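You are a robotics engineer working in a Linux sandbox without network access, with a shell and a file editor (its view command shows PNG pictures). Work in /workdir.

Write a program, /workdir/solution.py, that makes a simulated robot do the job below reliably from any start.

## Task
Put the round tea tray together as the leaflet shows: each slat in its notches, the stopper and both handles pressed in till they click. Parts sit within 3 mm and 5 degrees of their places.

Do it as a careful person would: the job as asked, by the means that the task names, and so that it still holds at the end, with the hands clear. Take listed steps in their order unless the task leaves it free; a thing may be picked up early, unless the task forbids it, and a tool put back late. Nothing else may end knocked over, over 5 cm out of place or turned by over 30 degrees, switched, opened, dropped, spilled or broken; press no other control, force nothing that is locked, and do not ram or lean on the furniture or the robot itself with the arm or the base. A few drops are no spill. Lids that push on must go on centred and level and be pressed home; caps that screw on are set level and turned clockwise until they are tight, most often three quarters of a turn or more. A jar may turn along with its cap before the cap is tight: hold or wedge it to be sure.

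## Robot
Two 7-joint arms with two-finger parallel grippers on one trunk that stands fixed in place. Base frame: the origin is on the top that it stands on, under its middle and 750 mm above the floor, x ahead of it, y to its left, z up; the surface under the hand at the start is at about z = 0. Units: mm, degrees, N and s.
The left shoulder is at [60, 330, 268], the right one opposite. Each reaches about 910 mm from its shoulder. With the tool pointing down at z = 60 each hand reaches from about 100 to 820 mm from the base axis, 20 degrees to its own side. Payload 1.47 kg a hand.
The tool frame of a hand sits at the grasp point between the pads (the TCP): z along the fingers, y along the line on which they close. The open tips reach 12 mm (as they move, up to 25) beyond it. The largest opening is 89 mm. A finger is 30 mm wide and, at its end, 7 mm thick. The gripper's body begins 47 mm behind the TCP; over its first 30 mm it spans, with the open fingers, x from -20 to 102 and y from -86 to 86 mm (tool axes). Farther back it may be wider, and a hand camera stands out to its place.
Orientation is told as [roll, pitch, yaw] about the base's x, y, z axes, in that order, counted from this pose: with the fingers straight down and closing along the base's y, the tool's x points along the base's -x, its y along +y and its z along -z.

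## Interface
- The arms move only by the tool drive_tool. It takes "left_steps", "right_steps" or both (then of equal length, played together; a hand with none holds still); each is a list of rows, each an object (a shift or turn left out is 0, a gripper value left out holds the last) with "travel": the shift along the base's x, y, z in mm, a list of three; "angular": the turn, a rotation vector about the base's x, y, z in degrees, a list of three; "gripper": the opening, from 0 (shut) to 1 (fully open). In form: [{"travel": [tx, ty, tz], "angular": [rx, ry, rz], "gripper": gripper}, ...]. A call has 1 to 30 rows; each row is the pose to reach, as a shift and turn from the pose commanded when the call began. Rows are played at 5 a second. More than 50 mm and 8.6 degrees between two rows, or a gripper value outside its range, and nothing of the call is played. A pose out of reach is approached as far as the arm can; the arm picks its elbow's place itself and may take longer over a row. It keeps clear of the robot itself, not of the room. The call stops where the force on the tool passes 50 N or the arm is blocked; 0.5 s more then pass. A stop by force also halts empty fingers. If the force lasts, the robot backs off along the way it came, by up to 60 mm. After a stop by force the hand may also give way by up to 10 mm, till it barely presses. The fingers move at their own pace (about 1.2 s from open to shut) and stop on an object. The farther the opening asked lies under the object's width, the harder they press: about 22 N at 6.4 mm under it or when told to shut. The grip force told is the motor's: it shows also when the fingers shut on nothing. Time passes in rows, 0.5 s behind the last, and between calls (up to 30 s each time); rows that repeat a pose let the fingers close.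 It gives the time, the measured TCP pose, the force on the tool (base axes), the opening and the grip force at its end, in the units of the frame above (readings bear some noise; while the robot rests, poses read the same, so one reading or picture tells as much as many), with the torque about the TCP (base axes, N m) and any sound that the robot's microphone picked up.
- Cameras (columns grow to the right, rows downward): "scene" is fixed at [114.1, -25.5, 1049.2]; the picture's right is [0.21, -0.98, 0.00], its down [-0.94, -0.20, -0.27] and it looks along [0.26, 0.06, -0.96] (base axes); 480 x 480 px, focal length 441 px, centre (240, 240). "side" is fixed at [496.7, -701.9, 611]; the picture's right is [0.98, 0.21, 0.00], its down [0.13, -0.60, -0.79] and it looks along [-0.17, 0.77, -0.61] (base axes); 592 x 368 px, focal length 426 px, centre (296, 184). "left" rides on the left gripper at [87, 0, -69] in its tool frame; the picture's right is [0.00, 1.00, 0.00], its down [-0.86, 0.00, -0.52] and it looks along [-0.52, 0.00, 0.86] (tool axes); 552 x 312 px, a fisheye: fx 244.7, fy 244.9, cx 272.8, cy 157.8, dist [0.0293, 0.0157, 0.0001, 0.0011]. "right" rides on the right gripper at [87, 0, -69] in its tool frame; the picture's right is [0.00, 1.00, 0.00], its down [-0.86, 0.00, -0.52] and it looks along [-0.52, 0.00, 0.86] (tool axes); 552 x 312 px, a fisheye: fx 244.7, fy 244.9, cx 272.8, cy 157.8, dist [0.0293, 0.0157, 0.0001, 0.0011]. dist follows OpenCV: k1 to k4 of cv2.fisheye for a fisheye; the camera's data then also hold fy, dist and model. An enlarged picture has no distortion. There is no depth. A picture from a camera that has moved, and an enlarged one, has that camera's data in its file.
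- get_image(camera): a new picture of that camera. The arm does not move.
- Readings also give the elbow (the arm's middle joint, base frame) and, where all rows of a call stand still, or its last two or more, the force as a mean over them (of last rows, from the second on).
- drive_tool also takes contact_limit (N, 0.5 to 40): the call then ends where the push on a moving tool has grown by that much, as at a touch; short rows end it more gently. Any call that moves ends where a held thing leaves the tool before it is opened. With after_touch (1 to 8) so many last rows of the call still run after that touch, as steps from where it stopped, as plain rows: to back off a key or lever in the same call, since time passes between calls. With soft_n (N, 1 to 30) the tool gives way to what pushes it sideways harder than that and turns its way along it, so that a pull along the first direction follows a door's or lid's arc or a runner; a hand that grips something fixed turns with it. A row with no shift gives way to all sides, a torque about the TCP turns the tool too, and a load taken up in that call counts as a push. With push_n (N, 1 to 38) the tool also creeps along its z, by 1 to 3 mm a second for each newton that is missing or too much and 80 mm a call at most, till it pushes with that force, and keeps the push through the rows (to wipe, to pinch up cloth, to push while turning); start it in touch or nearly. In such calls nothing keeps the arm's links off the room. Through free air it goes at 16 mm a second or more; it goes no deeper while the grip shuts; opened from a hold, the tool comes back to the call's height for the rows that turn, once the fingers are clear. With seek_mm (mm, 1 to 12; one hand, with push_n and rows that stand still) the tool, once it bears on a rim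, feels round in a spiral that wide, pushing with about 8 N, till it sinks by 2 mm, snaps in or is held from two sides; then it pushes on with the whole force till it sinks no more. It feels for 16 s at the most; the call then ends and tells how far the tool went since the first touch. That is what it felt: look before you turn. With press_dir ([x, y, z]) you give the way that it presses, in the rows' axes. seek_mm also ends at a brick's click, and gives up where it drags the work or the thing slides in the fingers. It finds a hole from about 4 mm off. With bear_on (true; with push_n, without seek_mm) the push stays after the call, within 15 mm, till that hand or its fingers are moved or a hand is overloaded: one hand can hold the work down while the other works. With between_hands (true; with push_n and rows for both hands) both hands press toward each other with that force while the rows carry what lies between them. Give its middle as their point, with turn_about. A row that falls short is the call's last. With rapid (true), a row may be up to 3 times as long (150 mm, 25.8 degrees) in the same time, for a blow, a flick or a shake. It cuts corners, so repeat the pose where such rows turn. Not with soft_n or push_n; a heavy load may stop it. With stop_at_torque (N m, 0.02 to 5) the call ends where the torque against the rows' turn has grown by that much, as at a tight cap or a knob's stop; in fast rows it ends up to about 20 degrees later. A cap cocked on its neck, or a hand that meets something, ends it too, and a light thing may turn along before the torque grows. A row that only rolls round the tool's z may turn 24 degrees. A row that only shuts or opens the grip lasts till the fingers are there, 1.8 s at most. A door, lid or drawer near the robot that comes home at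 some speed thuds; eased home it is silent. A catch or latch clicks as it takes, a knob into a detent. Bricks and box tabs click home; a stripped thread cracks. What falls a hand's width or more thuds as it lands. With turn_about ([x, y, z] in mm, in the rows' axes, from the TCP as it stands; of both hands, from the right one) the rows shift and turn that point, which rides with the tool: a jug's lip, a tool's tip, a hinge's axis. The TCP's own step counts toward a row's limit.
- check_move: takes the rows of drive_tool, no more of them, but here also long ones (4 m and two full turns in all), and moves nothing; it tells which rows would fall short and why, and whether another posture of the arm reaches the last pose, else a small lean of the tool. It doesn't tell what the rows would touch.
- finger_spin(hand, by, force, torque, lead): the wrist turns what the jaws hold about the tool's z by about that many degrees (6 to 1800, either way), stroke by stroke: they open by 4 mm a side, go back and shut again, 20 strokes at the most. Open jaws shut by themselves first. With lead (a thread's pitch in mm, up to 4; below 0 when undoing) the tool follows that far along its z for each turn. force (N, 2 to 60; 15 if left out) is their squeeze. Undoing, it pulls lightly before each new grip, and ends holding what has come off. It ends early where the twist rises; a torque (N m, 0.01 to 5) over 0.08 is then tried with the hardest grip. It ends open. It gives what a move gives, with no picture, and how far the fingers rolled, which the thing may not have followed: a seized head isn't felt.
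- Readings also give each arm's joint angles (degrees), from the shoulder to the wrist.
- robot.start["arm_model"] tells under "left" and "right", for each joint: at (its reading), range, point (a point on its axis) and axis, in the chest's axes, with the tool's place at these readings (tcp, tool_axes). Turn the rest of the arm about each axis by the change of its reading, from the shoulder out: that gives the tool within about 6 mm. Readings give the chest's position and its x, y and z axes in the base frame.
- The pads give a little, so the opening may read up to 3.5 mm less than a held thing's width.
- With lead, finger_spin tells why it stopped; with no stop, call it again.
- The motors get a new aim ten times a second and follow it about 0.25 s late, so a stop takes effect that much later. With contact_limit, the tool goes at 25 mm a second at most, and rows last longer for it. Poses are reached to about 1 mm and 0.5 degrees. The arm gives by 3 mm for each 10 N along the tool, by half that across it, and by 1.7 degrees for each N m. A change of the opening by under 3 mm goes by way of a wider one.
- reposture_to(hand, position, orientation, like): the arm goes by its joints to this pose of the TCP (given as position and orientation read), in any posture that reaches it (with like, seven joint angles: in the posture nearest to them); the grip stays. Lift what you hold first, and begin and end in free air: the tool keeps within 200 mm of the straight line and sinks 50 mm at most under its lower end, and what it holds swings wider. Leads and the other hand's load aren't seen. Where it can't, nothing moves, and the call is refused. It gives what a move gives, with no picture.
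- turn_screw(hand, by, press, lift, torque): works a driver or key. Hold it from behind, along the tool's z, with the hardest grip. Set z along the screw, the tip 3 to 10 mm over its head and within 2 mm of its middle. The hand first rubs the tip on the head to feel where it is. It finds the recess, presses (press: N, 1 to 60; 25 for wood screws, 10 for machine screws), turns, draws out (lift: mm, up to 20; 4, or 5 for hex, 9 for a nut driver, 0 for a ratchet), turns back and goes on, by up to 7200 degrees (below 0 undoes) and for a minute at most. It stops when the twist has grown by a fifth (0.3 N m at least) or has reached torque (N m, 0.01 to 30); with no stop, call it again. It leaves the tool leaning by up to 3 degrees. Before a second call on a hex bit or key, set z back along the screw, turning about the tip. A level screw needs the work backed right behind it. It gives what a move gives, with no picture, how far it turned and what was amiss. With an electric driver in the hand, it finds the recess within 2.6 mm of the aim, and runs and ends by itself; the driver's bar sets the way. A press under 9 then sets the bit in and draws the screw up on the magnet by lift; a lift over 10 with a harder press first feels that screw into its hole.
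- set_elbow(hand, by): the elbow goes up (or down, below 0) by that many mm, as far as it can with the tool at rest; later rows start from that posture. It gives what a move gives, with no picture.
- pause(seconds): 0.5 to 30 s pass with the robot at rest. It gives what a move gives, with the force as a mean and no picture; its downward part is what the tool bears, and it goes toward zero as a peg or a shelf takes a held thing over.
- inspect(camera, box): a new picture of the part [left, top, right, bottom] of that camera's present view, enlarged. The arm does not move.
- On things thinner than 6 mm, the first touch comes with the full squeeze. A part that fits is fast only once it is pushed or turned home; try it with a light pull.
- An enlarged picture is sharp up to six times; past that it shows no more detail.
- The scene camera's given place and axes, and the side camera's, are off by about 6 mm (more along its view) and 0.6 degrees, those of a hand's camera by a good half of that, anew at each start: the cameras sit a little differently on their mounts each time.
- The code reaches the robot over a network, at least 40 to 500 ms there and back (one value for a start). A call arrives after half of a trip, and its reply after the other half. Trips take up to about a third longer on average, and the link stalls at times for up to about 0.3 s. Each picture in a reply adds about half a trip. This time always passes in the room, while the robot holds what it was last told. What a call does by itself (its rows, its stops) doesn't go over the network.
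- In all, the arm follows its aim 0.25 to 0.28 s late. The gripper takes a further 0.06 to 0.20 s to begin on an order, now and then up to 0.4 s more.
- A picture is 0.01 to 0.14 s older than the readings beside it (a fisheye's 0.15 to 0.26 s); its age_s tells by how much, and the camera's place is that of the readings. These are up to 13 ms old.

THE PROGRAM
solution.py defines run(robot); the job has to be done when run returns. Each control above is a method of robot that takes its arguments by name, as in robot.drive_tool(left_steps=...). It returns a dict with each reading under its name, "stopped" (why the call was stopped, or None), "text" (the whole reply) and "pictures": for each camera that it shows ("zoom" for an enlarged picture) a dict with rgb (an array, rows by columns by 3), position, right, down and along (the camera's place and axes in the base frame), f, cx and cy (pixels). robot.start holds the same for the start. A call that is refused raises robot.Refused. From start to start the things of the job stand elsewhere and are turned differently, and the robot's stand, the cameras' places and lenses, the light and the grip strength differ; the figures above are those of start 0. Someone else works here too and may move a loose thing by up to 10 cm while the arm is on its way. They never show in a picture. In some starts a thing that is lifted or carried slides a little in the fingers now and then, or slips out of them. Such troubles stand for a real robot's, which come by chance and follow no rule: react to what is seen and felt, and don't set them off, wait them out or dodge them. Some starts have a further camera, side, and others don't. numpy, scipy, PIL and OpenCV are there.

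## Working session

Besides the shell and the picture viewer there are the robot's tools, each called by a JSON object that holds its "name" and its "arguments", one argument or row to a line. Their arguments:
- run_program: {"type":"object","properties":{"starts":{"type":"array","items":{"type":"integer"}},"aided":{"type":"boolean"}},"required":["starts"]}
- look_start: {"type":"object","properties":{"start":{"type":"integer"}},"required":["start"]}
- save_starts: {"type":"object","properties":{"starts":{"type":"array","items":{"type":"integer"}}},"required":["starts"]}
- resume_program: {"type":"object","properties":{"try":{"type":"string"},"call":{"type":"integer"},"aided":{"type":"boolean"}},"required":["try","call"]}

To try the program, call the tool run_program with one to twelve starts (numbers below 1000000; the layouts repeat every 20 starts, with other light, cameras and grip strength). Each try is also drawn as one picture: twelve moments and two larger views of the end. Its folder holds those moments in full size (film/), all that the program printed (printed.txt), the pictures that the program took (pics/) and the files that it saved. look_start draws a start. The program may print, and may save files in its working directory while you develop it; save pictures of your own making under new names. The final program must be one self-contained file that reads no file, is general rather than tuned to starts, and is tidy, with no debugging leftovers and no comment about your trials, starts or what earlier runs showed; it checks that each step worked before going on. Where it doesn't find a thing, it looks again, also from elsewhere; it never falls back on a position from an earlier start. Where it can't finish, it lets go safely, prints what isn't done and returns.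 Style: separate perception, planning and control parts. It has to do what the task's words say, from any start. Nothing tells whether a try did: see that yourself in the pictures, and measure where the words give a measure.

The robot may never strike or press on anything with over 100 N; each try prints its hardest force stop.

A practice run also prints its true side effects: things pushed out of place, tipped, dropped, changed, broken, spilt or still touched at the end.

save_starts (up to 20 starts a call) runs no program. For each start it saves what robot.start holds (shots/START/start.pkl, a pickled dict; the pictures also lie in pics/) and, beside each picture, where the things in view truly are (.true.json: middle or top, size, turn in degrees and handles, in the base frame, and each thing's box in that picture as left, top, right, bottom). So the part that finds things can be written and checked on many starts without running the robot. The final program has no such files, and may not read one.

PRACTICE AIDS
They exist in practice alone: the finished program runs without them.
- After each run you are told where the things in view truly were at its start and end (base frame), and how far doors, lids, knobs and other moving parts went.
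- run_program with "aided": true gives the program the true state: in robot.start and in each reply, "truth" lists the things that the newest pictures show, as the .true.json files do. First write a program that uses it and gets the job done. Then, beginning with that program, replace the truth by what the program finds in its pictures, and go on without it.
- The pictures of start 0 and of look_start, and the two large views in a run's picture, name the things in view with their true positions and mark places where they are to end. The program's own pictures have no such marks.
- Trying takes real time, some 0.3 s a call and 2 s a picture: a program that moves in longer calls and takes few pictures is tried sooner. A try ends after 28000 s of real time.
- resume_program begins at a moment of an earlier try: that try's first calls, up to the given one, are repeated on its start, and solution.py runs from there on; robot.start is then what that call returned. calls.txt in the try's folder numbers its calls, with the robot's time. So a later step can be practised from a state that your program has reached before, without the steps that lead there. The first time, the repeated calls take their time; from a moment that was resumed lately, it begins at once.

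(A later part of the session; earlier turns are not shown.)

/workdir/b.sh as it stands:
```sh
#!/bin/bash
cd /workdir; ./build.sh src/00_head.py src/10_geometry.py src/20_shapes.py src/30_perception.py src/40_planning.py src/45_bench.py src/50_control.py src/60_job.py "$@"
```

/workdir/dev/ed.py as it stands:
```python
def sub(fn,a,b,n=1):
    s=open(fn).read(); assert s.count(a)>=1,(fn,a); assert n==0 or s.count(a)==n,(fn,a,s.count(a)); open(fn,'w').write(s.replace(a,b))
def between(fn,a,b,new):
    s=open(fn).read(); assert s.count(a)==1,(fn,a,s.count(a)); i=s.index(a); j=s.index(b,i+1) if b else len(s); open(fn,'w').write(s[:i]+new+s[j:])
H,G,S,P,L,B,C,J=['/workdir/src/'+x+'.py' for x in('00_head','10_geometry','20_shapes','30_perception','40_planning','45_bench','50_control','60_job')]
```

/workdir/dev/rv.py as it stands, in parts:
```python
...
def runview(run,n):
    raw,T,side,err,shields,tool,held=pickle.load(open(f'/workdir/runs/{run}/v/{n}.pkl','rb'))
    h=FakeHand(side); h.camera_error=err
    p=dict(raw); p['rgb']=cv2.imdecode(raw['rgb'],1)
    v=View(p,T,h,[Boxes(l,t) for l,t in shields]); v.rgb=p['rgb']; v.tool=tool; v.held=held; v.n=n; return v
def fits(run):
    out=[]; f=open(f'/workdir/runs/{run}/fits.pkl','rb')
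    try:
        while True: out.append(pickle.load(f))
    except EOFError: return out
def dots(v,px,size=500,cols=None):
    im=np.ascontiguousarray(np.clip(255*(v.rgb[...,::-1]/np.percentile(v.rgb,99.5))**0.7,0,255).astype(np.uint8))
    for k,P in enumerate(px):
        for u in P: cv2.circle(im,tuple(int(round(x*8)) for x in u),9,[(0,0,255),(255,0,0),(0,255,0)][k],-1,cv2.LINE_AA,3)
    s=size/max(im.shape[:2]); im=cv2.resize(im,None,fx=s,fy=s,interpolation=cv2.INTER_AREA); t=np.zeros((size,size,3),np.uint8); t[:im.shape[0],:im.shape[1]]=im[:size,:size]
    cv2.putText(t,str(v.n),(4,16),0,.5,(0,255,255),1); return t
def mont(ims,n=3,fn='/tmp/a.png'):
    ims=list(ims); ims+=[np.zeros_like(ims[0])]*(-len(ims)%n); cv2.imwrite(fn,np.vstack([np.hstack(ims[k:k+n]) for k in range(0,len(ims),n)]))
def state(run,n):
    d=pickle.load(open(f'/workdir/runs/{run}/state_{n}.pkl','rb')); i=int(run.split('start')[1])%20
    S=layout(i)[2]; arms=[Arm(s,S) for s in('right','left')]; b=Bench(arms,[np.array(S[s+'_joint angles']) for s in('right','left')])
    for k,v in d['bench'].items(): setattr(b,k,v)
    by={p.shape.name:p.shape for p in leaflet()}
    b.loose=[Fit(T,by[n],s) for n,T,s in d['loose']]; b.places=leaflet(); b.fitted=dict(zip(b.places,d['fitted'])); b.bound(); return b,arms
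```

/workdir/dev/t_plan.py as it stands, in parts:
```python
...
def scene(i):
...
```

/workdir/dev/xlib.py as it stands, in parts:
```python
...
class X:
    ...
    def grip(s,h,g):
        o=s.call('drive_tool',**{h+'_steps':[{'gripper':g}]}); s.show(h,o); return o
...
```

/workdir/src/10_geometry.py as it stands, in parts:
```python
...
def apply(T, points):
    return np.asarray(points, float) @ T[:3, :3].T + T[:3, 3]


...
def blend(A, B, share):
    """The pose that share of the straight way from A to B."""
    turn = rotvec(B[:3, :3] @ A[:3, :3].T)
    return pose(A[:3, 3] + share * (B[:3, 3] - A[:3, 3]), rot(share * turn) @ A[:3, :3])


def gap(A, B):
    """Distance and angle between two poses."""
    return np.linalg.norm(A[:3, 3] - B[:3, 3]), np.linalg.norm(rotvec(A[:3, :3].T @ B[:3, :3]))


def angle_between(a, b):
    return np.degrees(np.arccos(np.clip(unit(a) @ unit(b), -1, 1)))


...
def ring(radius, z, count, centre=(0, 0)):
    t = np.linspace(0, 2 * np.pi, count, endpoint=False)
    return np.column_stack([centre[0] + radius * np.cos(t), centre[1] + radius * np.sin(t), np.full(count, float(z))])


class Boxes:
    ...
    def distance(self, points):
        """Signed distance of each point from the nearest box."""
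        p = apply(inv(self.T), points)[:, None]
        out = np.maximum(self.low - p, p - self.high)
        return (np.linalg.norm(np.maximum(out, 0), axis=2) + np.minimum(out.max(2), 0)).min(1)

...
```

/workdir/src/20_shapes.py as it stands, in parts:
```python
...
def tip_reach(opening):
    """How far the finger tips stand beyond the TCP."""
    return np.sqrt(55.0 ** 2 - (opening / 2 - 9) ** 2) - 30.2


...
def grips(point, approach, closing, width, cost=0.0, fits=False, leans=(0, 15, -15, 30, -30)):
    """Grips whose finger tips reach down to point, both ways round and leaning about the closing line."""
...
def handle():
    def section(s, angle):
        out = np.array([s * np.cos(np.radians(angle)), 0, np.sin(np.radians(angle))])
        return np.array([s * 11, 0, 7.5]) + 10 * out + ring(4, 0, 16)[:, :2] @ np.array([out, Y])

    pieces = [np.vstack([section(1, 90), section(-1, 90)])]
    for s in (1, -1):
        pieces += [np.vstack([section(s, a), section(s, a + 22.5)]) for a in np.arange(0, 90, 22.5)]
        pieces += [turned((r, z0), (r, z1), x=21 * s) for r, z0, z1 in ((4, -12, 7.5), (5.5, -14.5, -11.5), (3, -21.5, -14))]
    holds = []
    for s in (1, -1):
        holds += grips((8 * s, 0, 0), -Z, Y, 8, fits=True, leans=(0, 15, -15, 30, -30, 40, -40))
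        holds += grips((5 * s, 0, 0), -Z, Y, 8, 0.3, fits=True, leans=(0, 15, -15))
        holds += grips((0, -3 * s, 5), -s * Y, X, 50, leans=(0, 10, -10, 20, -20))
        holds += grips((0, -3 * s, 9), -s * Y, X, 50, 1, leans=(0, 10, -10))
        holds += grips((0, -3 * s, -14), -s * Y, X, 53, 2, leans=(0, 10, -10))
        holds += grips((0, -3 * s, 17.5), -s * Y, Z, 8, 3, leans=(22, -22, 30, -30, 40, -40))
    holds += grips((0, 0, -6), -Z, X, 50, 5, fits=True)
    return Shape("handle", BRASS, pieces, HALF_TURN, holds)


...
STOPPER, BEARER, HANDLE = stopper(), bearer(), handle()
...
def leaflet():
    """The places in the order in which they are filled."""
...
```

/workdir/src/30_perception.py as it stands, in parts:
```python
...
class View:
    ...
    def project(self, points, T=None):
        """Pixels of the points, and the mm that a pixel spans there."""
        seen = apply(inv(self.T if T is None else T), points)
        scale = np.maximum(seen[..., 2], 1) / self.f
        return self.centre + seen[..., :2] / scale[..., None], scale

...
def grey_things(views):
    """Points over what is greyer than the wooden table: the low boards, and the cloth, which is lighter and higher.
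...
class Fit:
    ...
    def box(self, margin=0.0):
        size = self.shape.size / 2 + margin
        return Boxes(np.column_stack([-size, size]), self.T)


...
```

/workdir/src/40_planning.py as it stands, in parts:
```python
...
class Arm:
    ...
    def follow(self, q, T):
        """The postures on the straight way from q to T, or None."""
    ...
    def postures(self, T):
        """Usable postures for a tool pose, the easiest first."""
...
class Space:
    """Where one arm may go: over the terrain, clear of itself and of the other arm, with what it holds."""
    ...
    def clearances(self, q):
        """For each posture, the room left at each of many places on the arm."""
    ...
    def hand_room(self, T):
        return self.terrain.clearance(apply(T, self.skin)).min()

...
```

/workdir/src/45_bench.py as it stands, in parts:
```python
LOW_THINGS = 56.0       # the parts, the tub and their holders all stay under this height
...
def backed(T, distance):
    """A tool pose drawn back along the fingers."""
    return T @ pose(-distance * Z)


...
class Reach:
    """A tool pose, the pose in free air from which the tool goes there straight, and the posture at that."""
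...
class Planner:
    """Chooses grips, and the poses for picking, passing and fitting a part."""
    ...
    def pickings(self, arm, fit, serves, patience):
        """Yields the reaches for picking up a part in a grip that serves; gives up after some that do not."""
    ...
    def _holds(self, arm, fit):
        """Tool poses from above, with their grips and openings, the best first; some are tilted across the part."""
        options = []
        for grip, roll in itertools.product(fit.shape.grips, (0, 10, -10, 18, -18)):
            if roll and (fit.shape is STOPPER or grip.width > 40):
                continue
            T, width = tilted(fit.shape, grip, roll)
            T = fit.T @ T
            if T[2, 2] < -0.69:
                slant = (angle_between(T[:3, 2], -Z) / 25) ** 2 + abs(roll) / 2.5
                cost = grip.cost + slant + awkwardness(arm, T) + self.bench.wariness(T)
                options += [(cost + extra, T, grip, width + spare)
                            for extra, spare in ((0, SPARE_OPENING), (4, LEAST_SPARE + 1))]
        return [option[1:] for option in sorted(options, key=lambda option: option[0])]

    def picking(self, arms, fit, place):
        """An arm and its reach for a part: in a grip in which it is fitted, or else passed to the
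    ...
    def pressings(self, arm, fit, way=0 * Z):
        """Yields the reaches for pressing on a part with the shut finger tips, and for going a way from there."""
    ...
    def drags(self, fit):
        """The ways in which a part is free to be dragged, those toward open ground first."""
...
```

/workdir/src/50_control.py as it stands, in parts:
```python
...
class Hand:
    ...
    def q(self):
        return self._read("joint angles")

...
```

```bash
cd /workdir/dev && cat > t_6.py <<'E'
from t_plan import *
from rv import *
import re
def show(b,arms,f,place):
    P=Planner(b,f); order=sorted(arms,key=lambda a:np.linalg.norm(a.shoulder-f.T[:3,3])); a,r=P.picking(order,f,place)
    print(f.shape.name,f.T[:3,3].round(1),'grey gap',np.sort(f.box().distance(b.greys))[[0,20,60]].round(1))
    if r: print('  grip',r.grip.width,round(r.grip.cost,2),'roll',gap(r.T,f.T@r.grip.T)[1].round(),'open',r.opening,r.T[:3,3].round(1),'tilt',angle_between(r.T[:3,2],-Z).round(),apply(r.T,[(0,s*r.opening/2,tip_reach(r.opening)) for s in(1,-1)]).round(1).tolist())
    print('  drags',[(w[:2].round().tolist(),[next(P.pressings(x,f,w),Reach(np.zeros((4,4)),0,0)).T[:2,3].round().tolist() for x in order[:1]]) for w in P.drags(f)[:3]])
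def runstate(run,n):
    b,arms=state(run,n); ns=eval(re.search(r'spot_parts (\[.*?\])',open(f'/workdir/runs/{run}/log.txt').read()).group(1)); b.greys=grey_things([runview(run,n) for n in ns]); return b,arms
import glob
def states(run): return sorted(int(re.findall(r'_(\d+)\.pkl',f)[0]) for f in glob.glob(f'/workdir/runs/{run}/state_*'))
def measured(run,b,name,k=0):
    T=[x[3] for x in fits(run) if x[0]=='measure_part' and x[2]==name][k]; f=min(b.loose,key=lambda f:np.linalg.norm(f.T[:3,3]-T[:3,3])); f.T=T; return f
if __name__=='__main__':
  b,arms=scene(6); f=min(b.loose,key=lambda f:np.linalg.norm(f.T[:2,3]-(300,-40))); show(b,arms,f,leaflet()[1])
  run='021_start306'; b,arms=runstate(run,states(run)[1]); show(b,arms,measured(run,b,'bearer'),b.places[1])
  run='021_start308'; b,arms=runstate(run,states(run)[0]); show(b,arms,measured(run,b,'stopper'),b.places[0])
  run='021_start312'; b,arms=runstate(run,states(run)[-1]); show(b,arms,measured(run,b,'handle',-1),b.places[-1])
  run='021_start309'; b,arms=runstate(run,states(run)[-1]); show(b,arms,measured(run,b,'long pale slat',-1),b.places[5])
  b,arms=scene(12)
  for f in b.loose:
    if f.shape is HANDLE: show(b,arms,f,leaflet()[-1])
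E
python t_6.py
```

```text
bearer [299.8 -39.9   5. ] grey gap [3.7 4.5 5.9]
  grip 24 1.47 roll 10.0 open 34.02457149362844 [367.6 -35.2  27.6] tilt 11.0 [[367.7, -23.1, 0.6], [367.9, -56.5, 7.1]]
  drags [([-0.0, 18.0], [[240.0, -40.0]])]
bearer [300.2 -39.7   5. ] grey gap [6.1 8.2 8.4]
  grip 24 1.72 roll 10.0 open 29.6960972403498 [368.3 -34.7  29.8] tilt 15.0 [[363.7, -25.2, 3.2], [364.7, -54.3, 9.2]]
  drags [([-0.0, 18.0], [[240.0, -40.0]])]
stopper [ 389.3 -340.6   11.2] grey gap [ 1.7  6.1 10. ]
  grip 9 1.0 roll 0.0 open 18.0 [ 388.4 -340.6   41.8] tilt 2.0 [[389.2, -349.6, 17.0], [389.0, -331.6, 17.0]]
  drags [([18.0, 0.0], [[389.0, -341.0]]), ([13.0, 13.0], [[389.0, -341.0]]), ([0.0, 18.0], [[389.0, -341.0]])]
handle [ 154.  -308.1   21.9] grey gap [19.1 23.6 28.9]
  grip 8 4.0 roll 18.0 open 17.71446339265965 [ 168.4 -313.7   50. ] tilt 44.0 [[147.3, -316.3, 34.4], [156.2, -301.6, 30.0]]
  drags [([13.0, 13.0], [[0.0, 0.0]]), ([18.0, 0.0], [[0.0, 0.0]]), ([13.0, -13.0], [[0.0, 0.0]])]
long pale slat [229.  289.6  19.4] grey gap [6.2 7.  9.3]
  grip 13 0.56 roll 0.0 open 22.0 [228.4 289.   47.3] tilt 14.0 [[217.2, 284.8, 23.0], [231.1, 301.8, 23.6]]
  drags [([11.0, 14.0], [[275.0, 252.0]]), ([-11.0, -14.0], [[0.0, 0.0]])]
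handle [ 351.9 -198.3    9.6] grey gap [-3.1 -1.1  4.1]
  grip 50 1.0 roll 0.0 open 59.0 [ 358.2 -201.    32.5] tilt 22.0 [[380.0, -188.6, 6.5], [324.4, -203.0, 20.0]]
  drags [([18.0, 0.0], [[356.0, -215.0]]), ([13.0, -13.0], [[356.0, -215.0]]), ([-0.0, -18.0], [[356.0, -215.0]])]
handle [ 154.2 -308.7   21.9] grey gap [17.6 22.9 27.1]
  grip 8 4.0 roll 18.0 open 17.71446339265965 [ 168.4 -314.2   50.1] tilt 44.0 [[147.4, -316.8, 34.4], [156.3, -302.2, 30.0]]
  drags [([18.0, 0.0], [[0.0, 0.0]]), ([13.0, 13.0], [[0.0, 0.0]]), ([13.0, -13.0], [[0.0, 0.0]])]
```

```bash
cd /workdir/dev && python - <<'E'
from ed import *
sub(B,"fit.shape is STOPPER or grip.width > 40","fit.shape is STOPPER or grip.width > 20")
E
python - <<'E'
from t_6 import *
run='021_start312'; b,arms=runstate(run,states(run)[-1]); f=measured(run,b,'handle',-1); P=Planner(b,f); place=b.places[-1]
for a in arms:
    for r in itertools.islice(P.pickings(a,f,lambda g:True,0),8):
        print(a.shoulder[1],r.grip.width,round(r.grip.cost,2),'roll',gap(r.T,f.T@r.grip.T)[1].round(),'open',round(r.opening,1),r.T[:3,3].round(1),'tilt',angle_between(r.T[:3,2],-Z).round(),r.q.round(),P.fits_in(a,place,r.grip))
a=arms[0]; n=0
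for T,grip,op in P._holds(a,f):
    if gap(T,f.T@grip.T)[1]>1 or op<grip.width+8: continue
    space, close = Space(a, P.air, op), Space(a, P.ground, op)
    hover = backed(T, max((LOW_THINGS + 8 - apply(T, space.skin)[:, 2].min()) / -T[2, 2], 45))
    Q=a.postures(hover)
    print(grip.width,round(grip.cost,1),T[:3,3].round(),'x',T[:2,0].round(1),'z',T[:2,2].round(1),'room',[int(close.hand_room(blend(T, hover, s))) for s in (0,.2,.5,1)],len(Q),[int(space.clearances(q).min()) for q in Q],[a.follow(q,T) is not None for q in Q])
    n+=1
    if n>40: break
E
```

```text
-330.1 8 4.0 roll 18.0 open 17.7 [ 168.4 -313.7   50. ] tilt 44.0 [ -7.  -8.   0. 154.   6.  78.  26.] False
-330.1 8 4.0 roll 18.0 open 17.7 [ 168.4 -313.7   50. ] tilt 44.0 [  17.   -9.  -25.  154.    3.   78. -151.] False
8 0.0 [ 160. -314.   46.] x [ 0.7 -0.7] z [-0. -0.] room [-129, -120, -107, -84] 0 [] []
8 0.0 [ 149. -303.   47.] x [ 0.7 -0.7] z [-0. -0.] room [-167, -158, -145, -122] 0 [] []
8 0.3 [ 158. -311.   46.] x [ 0.7 -0.7] z [-0. -0.] room [-129, -120, -107, -84] 0 [] []
8 0.3 [ 151. -305.   47.] x [ 0.7 -0.7] z [-0. -0.] room [-167, -158, -145, -122] 0 [] []
8 0.0 [ 149. -303.   47.] x [-0.7  0.7] z [-0. -0.] room [-167, -158, -145, -122] 0 [] []
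8 0.0 [ 160. -314.   46.] x [-0.7  0.7] z [-0. -0.] room [-129, -120, -107, -84] 0 [] []
8 0.3 [ 151. -305.   47.] x [-0.7  0.7] z [-0. -0.] room [-167, -158, -145, -122] 0 [] []
8 0.3 [ 158. -311.   46.] x [-0.7  0.7] z [-0. -0.] room [-129, -120, -107, -84] 0 [] []
8 0.6 [ 160. -313.   50.] x [ 0.7 -0.7] z [ 0.2 -0.2] room [-131, -122, -123, -112] 0 [] []
8 0.6 [ 148. -302.   50.] x [ 0.7 -0.7] z [ 0.2 -0.2] room [-167, -159, -146, -124] 0 [] []
8 0.6 [ 161. -314.   50.] x [ 0.7 -0.7] z [-0.2  0.2] room [-123, -101, -88, -64] 0 [] []
8 0.6 [ 149. -303.   50.] x [ 0.7 -0.7] z [-0.2  0.2] room [-163, -154, -140, -116] 0 [] []
8 0.9 [ 158. -311.   50.] x [ 0.7 -0.7] z [ 0.2 -0.2] room [-134, -136, -134, -120] 0 [] []
8 0.9 [ 151. -304.   50.] x [ 0.7 -0.7] z [ 0.2 -0.2] room [-167, -159, -146, -124] 0 [] []
8 0.6 [ 148. -302.   50.] x [-0.7  0.7] z [ 0.2 -0.2] room [-167, -159, -146, -124] 0 [] []
8 0.9 [ 158. -312.   50.] x [ 0.7 -0.7] z [-0.2  0.2] room [-159, -114, -101, -64] 0 [] []
8 0.9 [ 151. -305.   50.] x [ 0.7 -0.7] z [-0.2  0.2] room [-161, -153, -139, -79] 0 [] []
8 0.6 [ 160. -313.   50.] x [-0.7  0.7] z [ 0.2 -0.2] room [-131, -122, -123, -112] 0 [] []
8 0.6 [ 149. -303.   50.] x [-0.7  0.7] z [-0.2  0.2] room [-163, -154, -140, -116] 0 [] []
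8 0.6 [ 161. -314.   50.] x [-0.7  0.7] z [-0.2  0.2] room [-123, -101, -88, -64] 0 [] []
8 0.9 [ 151. -304.   50.] x [-0.7  0.7] z [ 0.2 -0.2] room [-167, -159, -146, -124] 0 [] []
8 0.9 [ 158. -311.   50.] x [-0.7  0.7] z [ 0.2 -0.2] room [-134, -136, -134, -120] 0 [] []
8 0.9 [ 151. -305.   50.] x [-0.7  0.7] z [-0.2  0.2] room [-161, -153, -139, -79] 0 [] []
8 0.9 [ 158. -312.   50.] x [-0.7  0.7] z [-0.2  0.2] room [-159, -114, -101, -64] 0 [] []
8 2.2 [ 159. -312.   51.] x [ 0.6 -0.6] z [ 0.3 -0.3] room [-134, -134, -134, -125] 0 [] []
8 2.2 [ 148. -301.   51.] x [ 0.6 -0.6] z [ 0.3 -0.3] room [-157, -159, -146, -125] 0 [] []
8 2.2 [ 162. -315.   51.] x [ 0.6 -0.6] z [-0.4  0.3] room [-152, -96, 23, 64] 5 [8, 8, 8, 8, 8] [False, False, False, True, False]
8 2.2 [ 150. -304.   51.] x [ 0.6 -0.6] z [-0.4  0.3] room [-162, -149, -132, 42] 5 [8, 8, 8, -450, 8] [False, False, False, False, False]
8 2.2 [ 148. -301.   51.] x [-0.6  0.6] z [ 0.3 -0.3] room [-157, -159, -146, -125] 0 [] []
8 2.2 [ 159. -312.   51.] x [-0.6  0.6] z [ 0.3 -0.3] room [-134, -134, -134, -125] 0 [] []
8 2.2 [ 150. -304.   51.] x [-0.6  0.6] z [-0.4  0.3] room [-162, -149, -132, 2] 2 [-1, -1] [False, False]
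8 2.2 [ 162. -315.   51.] x [-0.6  0.6] z [-0.4  0.3] room [-152, -96, -18, 13] 2 [6, 6] [False, False]
50 5.0 [ 154. -308.   38.] x [0.7 0.7] z [-0. -0.] room [-172, -162, -148, -124] 0 [] []
50 5.0 [ 154. -308.   38.] x [-0.7 -0.7] z [-0. -0.] room [-172, -162, -148, -124] 0 [] []
50 5.6 [ 155. -308.   42.] x [0.7 0.7] z [0.2 0.2] room [-172, -162, -148, -125] 0 [] []
50 5.6 [ 154. -308.   42.] x [0.7 0.7] z [-0.2 -0.2] room [-167, -157, -142, -116] 0 [] []
50 5.6 [ 155. -308.   42.] x [-0.7 -0.7] z [0.2 0.2] room [-172, -162, -148, -125] 0 [] []
8 4.0 [ 156. -309.   51.] x [ 0.6 -0.5] z [ 0.5 -0.4] room [-144, -144, -140, -125] 0 [] []
50 5.6 [ 154. -308.   42.] x [-0.7 -0.7] z [-0.2 -0.2] room [-167, -157, -142, -116] 0 [] []
8 4.0 [ 144. -298.   51.] x [ 0.6 -0.5] z [ 0.5 -0.4] room [-161, -159, -146, -125] 0 [] []
8 4.0 [ 165. -318.   50.] x [ 0.5 -0.5] z [-0.5  0.4] room [-5, 11, 29, 51] 5 [8, 8, 8, 8, 8] [True, True, True, True, True]
```

```bash
cd /workdir && grep -n "BASE_SIZES\|self.stands" old/src_014/* | cut -c1-220; ls runs | grep -i "112\|212"; for r in runs/*_start112 runs/*_start212; do grep -A9 "== grasp.*handle\[ *15" $r/log.txt | head -14 | cut -c1-260; done; grep -h "short\b\|fell short\|falls short" runs/*/log.txt | grep -v "short dark\|short pale" | cut -c1-250 | head
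```

```text
old/src_014/45_bench.py:3:BASE_SIZES = (86, 32), (74, 190)        # radius and height of the foot and the column of an arm
old/src_014/45_bench.py:13:        self.stands = [column((30, 0), 60, 900)] + [column(arm.shoulder[:2], *size) for arm in arms for size in BASE_SIZES]
old/src_014/45_bench.py:33:        self.fixed = Terrain((-700, side)).plus([tall], self.margin).filled(71).plus([spires], 25).plus(self.stands, 2)
011_start112
014_start212
019_start212grep: runs/019_start212/log.txt: No such file or directory
```

```bash
cd /workdir && grep -n "handle" runs/014_start212/log.txt | cut -c1-230 | head -20; grep -n "handle" runs/011_start112/log.txt | cut -c1-230 | head -8; cd dev; python - <<'E'
from rv import *
v=runview('021_start312',413); v2=runview('021_start312',426); ims=[]
for v in(v,v2,runview('021_start312',415)):
    ims.append(dots(v,[v.project(np.vstack([ring(63,z,90,(60,-330)) for z in(0,9)]))[0],v.project(np.vstack([ring(48,z,70,(60,-330)) for z in(12,60)]))[0],v.project(ring(86,0,90,(60,-330)))[0]]))
mont(ims)
E
```

```text
80: spot_parts [5, 11, 17, 24, 30, 36] handle [ 352.5 -198.2   11.3] yaw 14.4 pitch -12.9 roll 96.5 s 0.70 l 287 15.1s
81: spot_parts [5, 11, 17, 24, 30, 36] handle [ 150.6 -308.4   16.7] yaw 138.6 pitch -1.5 roll 1.6 s 0.69 l 276 15.1s
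225: spot_parts [139, 141, 143, 146, 148, 150] handle [ 150.9 -308.4   16.3] yaw 137.8 pitch 0.2 roll -0.9 s 0.76 l 273 14.2s
226: spot_parts [139, 141, 143, 146, 148, 150] handle [ 352.5 -198.2   10.8] yaw 13.9 pitch -13.0 roll 96.4 s 0.71 l 257 14.2s
81: spot_parts [6, 12, 18, 25, 31, 37] handle [ 351.6 -199.1    8.8] yaw 13.5 pitch -10.5 roll 83.2 s 0.77 l 278 16.8s
82: spot_parts [6, 12, 18, 25, 31, 37] handle [ 151.4 -310.3   19.3] yaw 137.8 pitch 1.1 roll 3.0 s 0.72 l 222 16.8s
```

View /tmp/a.png

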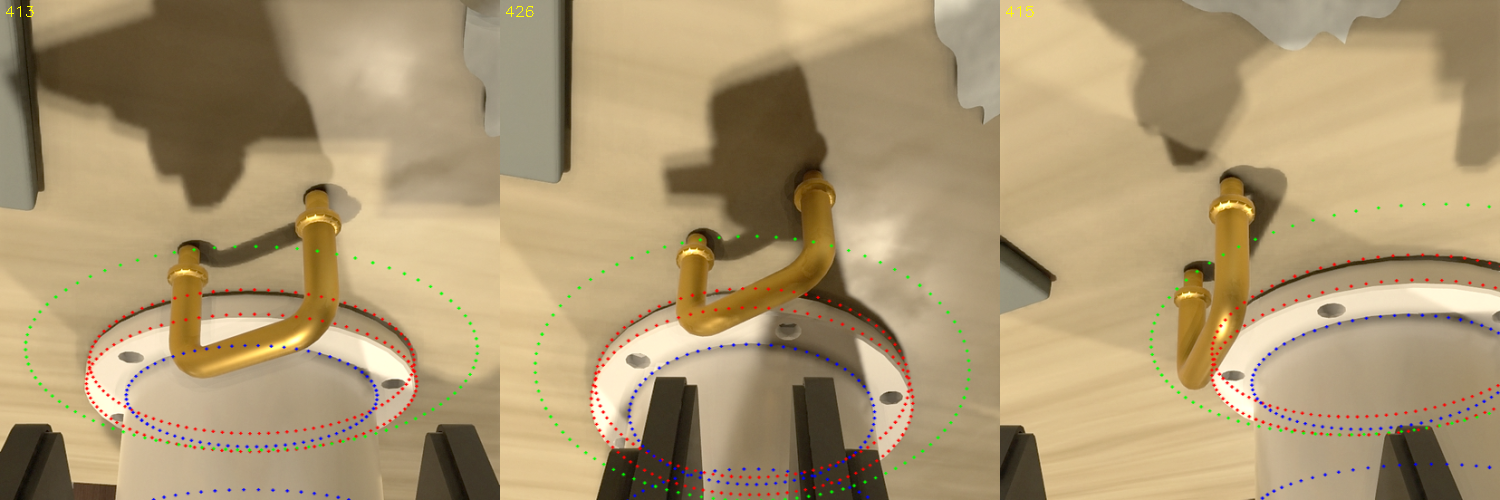

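```bash
cd /workdir/dev && python - <<'E'
from ed import *
sub(S,"        holds += grips((0, -3 * s, 5), -s * Y, X, 50,","        holds += grips((17 * s, 0, 0), -Z, Y, 8, 2.5, fits=True, leans=(0, 15, -15, 30, -30, 36, -36))\n        holds += grips((0, -3 * s, 5), -s * Y, X, 50,")
E
python t_6.py; python t_plan.py 12 18
```

```text
bearer [299.8 -39.9   5. ] grey gap [3.7 4.5 5.9]
  drags [([-0.0, 18.0], [[240.0, -40.0]])]
bearer [300.2 -39.7   5. ] grey gap [6.1 8.2 8.4]
  drags [([-0.0, 18.0], [[240.0, -40.0]])]
stopper [ 389.3 -340.6   11.2] grey gap [ 1.7  6.1 10. ]
  grip 9 1.0 roll 0.0 open 18.0 [ 388.4 -340.6   41.8] tilt 2.0 [[389.2, -349.6, 17.0], [389.0, -331.6, 17.0]]
  drags [([18.0, 0.0], [[389.0, -341.0]]), ([13.0, 13.0], [[389.0, -341.0]]), ([0.0, 18.0], [[389.0, -341.0]])]
handle [ 154.  -308.1   21.9] grey gap [19.1 23.6 28.9]
  grip 8 4.75 roll 10.0 open 18.696178692715623 [ 170.1 -318.5   50.5] tilt 32.0 [[163.5, -306.0, 28.0], [152.1, -320.5, 31.1]]
  drags [([13.0, 13.0], [[0.0, 0.0]]), ([18.0, 0.0], [[0.0, 0.0]]), ([13.0, -13.0], [[0.0, 0.0]])]
long pale slat [229.  289.6  19.4] grey gap [6.2 7.  9.3]
  grip 13 0.56 roll 0.0 open 22.0 [228.4 289.   47.3] tilt 14.0 [[217.2, 284.8, 23.0], [231.1, 301.8, 23.6]]
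  drags [([11.0, 14.0], [[275.0, 252.0]]), ([-11.0, -14.0], [[0.0, 0.0]])]
handle [ 351.9 -198.3    9.6] grey gap [-3.1 -1.1  4.1]
  grip 50 1.0 roll 0.0 open 59.0 [ 358.2 -201.    32.5] tilt 22.0 [[380.0, -188.6, 6.5], [324.4, -203.0, 20.0]]
  drags [([18.0, 0.0], [[356.0, -215.0]]), ([13.0, -13.0], [[356.0, -215.0]]), ([-0.0, -18.0], [[356.0, -215.0]])]
handle [ 154.2 -308.7   21.9] grey gap [17.6 22.9 27.1]
  grip 8 4.75 roll 10.0 open 18.696178692715623 [ 170.1 -319.    50.6] tilt 32.0 [[163.6, -306.6, 28.1], [152.2, -321.1, 31.1]]
  drags [([18.0, 0.0], [[0.0, 0.0]]), ([13.0, 13.0], [[0.0, 0.0]]), ([13.0, -13.0], [[0.0, 0.0]])]
12 fence 584 2.2 0.0 0.0>0.0@121[4s] 0.0 0.0 0.0 0.0 0.0 1.1r 0.6 1.0>0.3@147 4.8r 13s
18 fence 483 0.0 0.6 0.0 0.0 0.0 0.0 0.0 0.6 1.1r 0.0 0.0 7.2 4s
```

```bash
cd /workdir && ./b.sh dev/hooks.py && wc -l solution.py src/* && python -c "import ast;ast.parse(open('solution.py').read())" && ls runs | tail -5
```

```text
2331 solution.py
  2331 solution.py
    21 src/00_head.py
   140 src/10_geometry.py
   219 src/20_shapes.py
   507 src/30_perception.py
   294 src/40_planning.py
   317 src/45_bench.py
   201 src/50_control.py
   555 src/60_job.py
  4585 total
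021_start312
021_start313
021_start314
021_start317
022_start0
```

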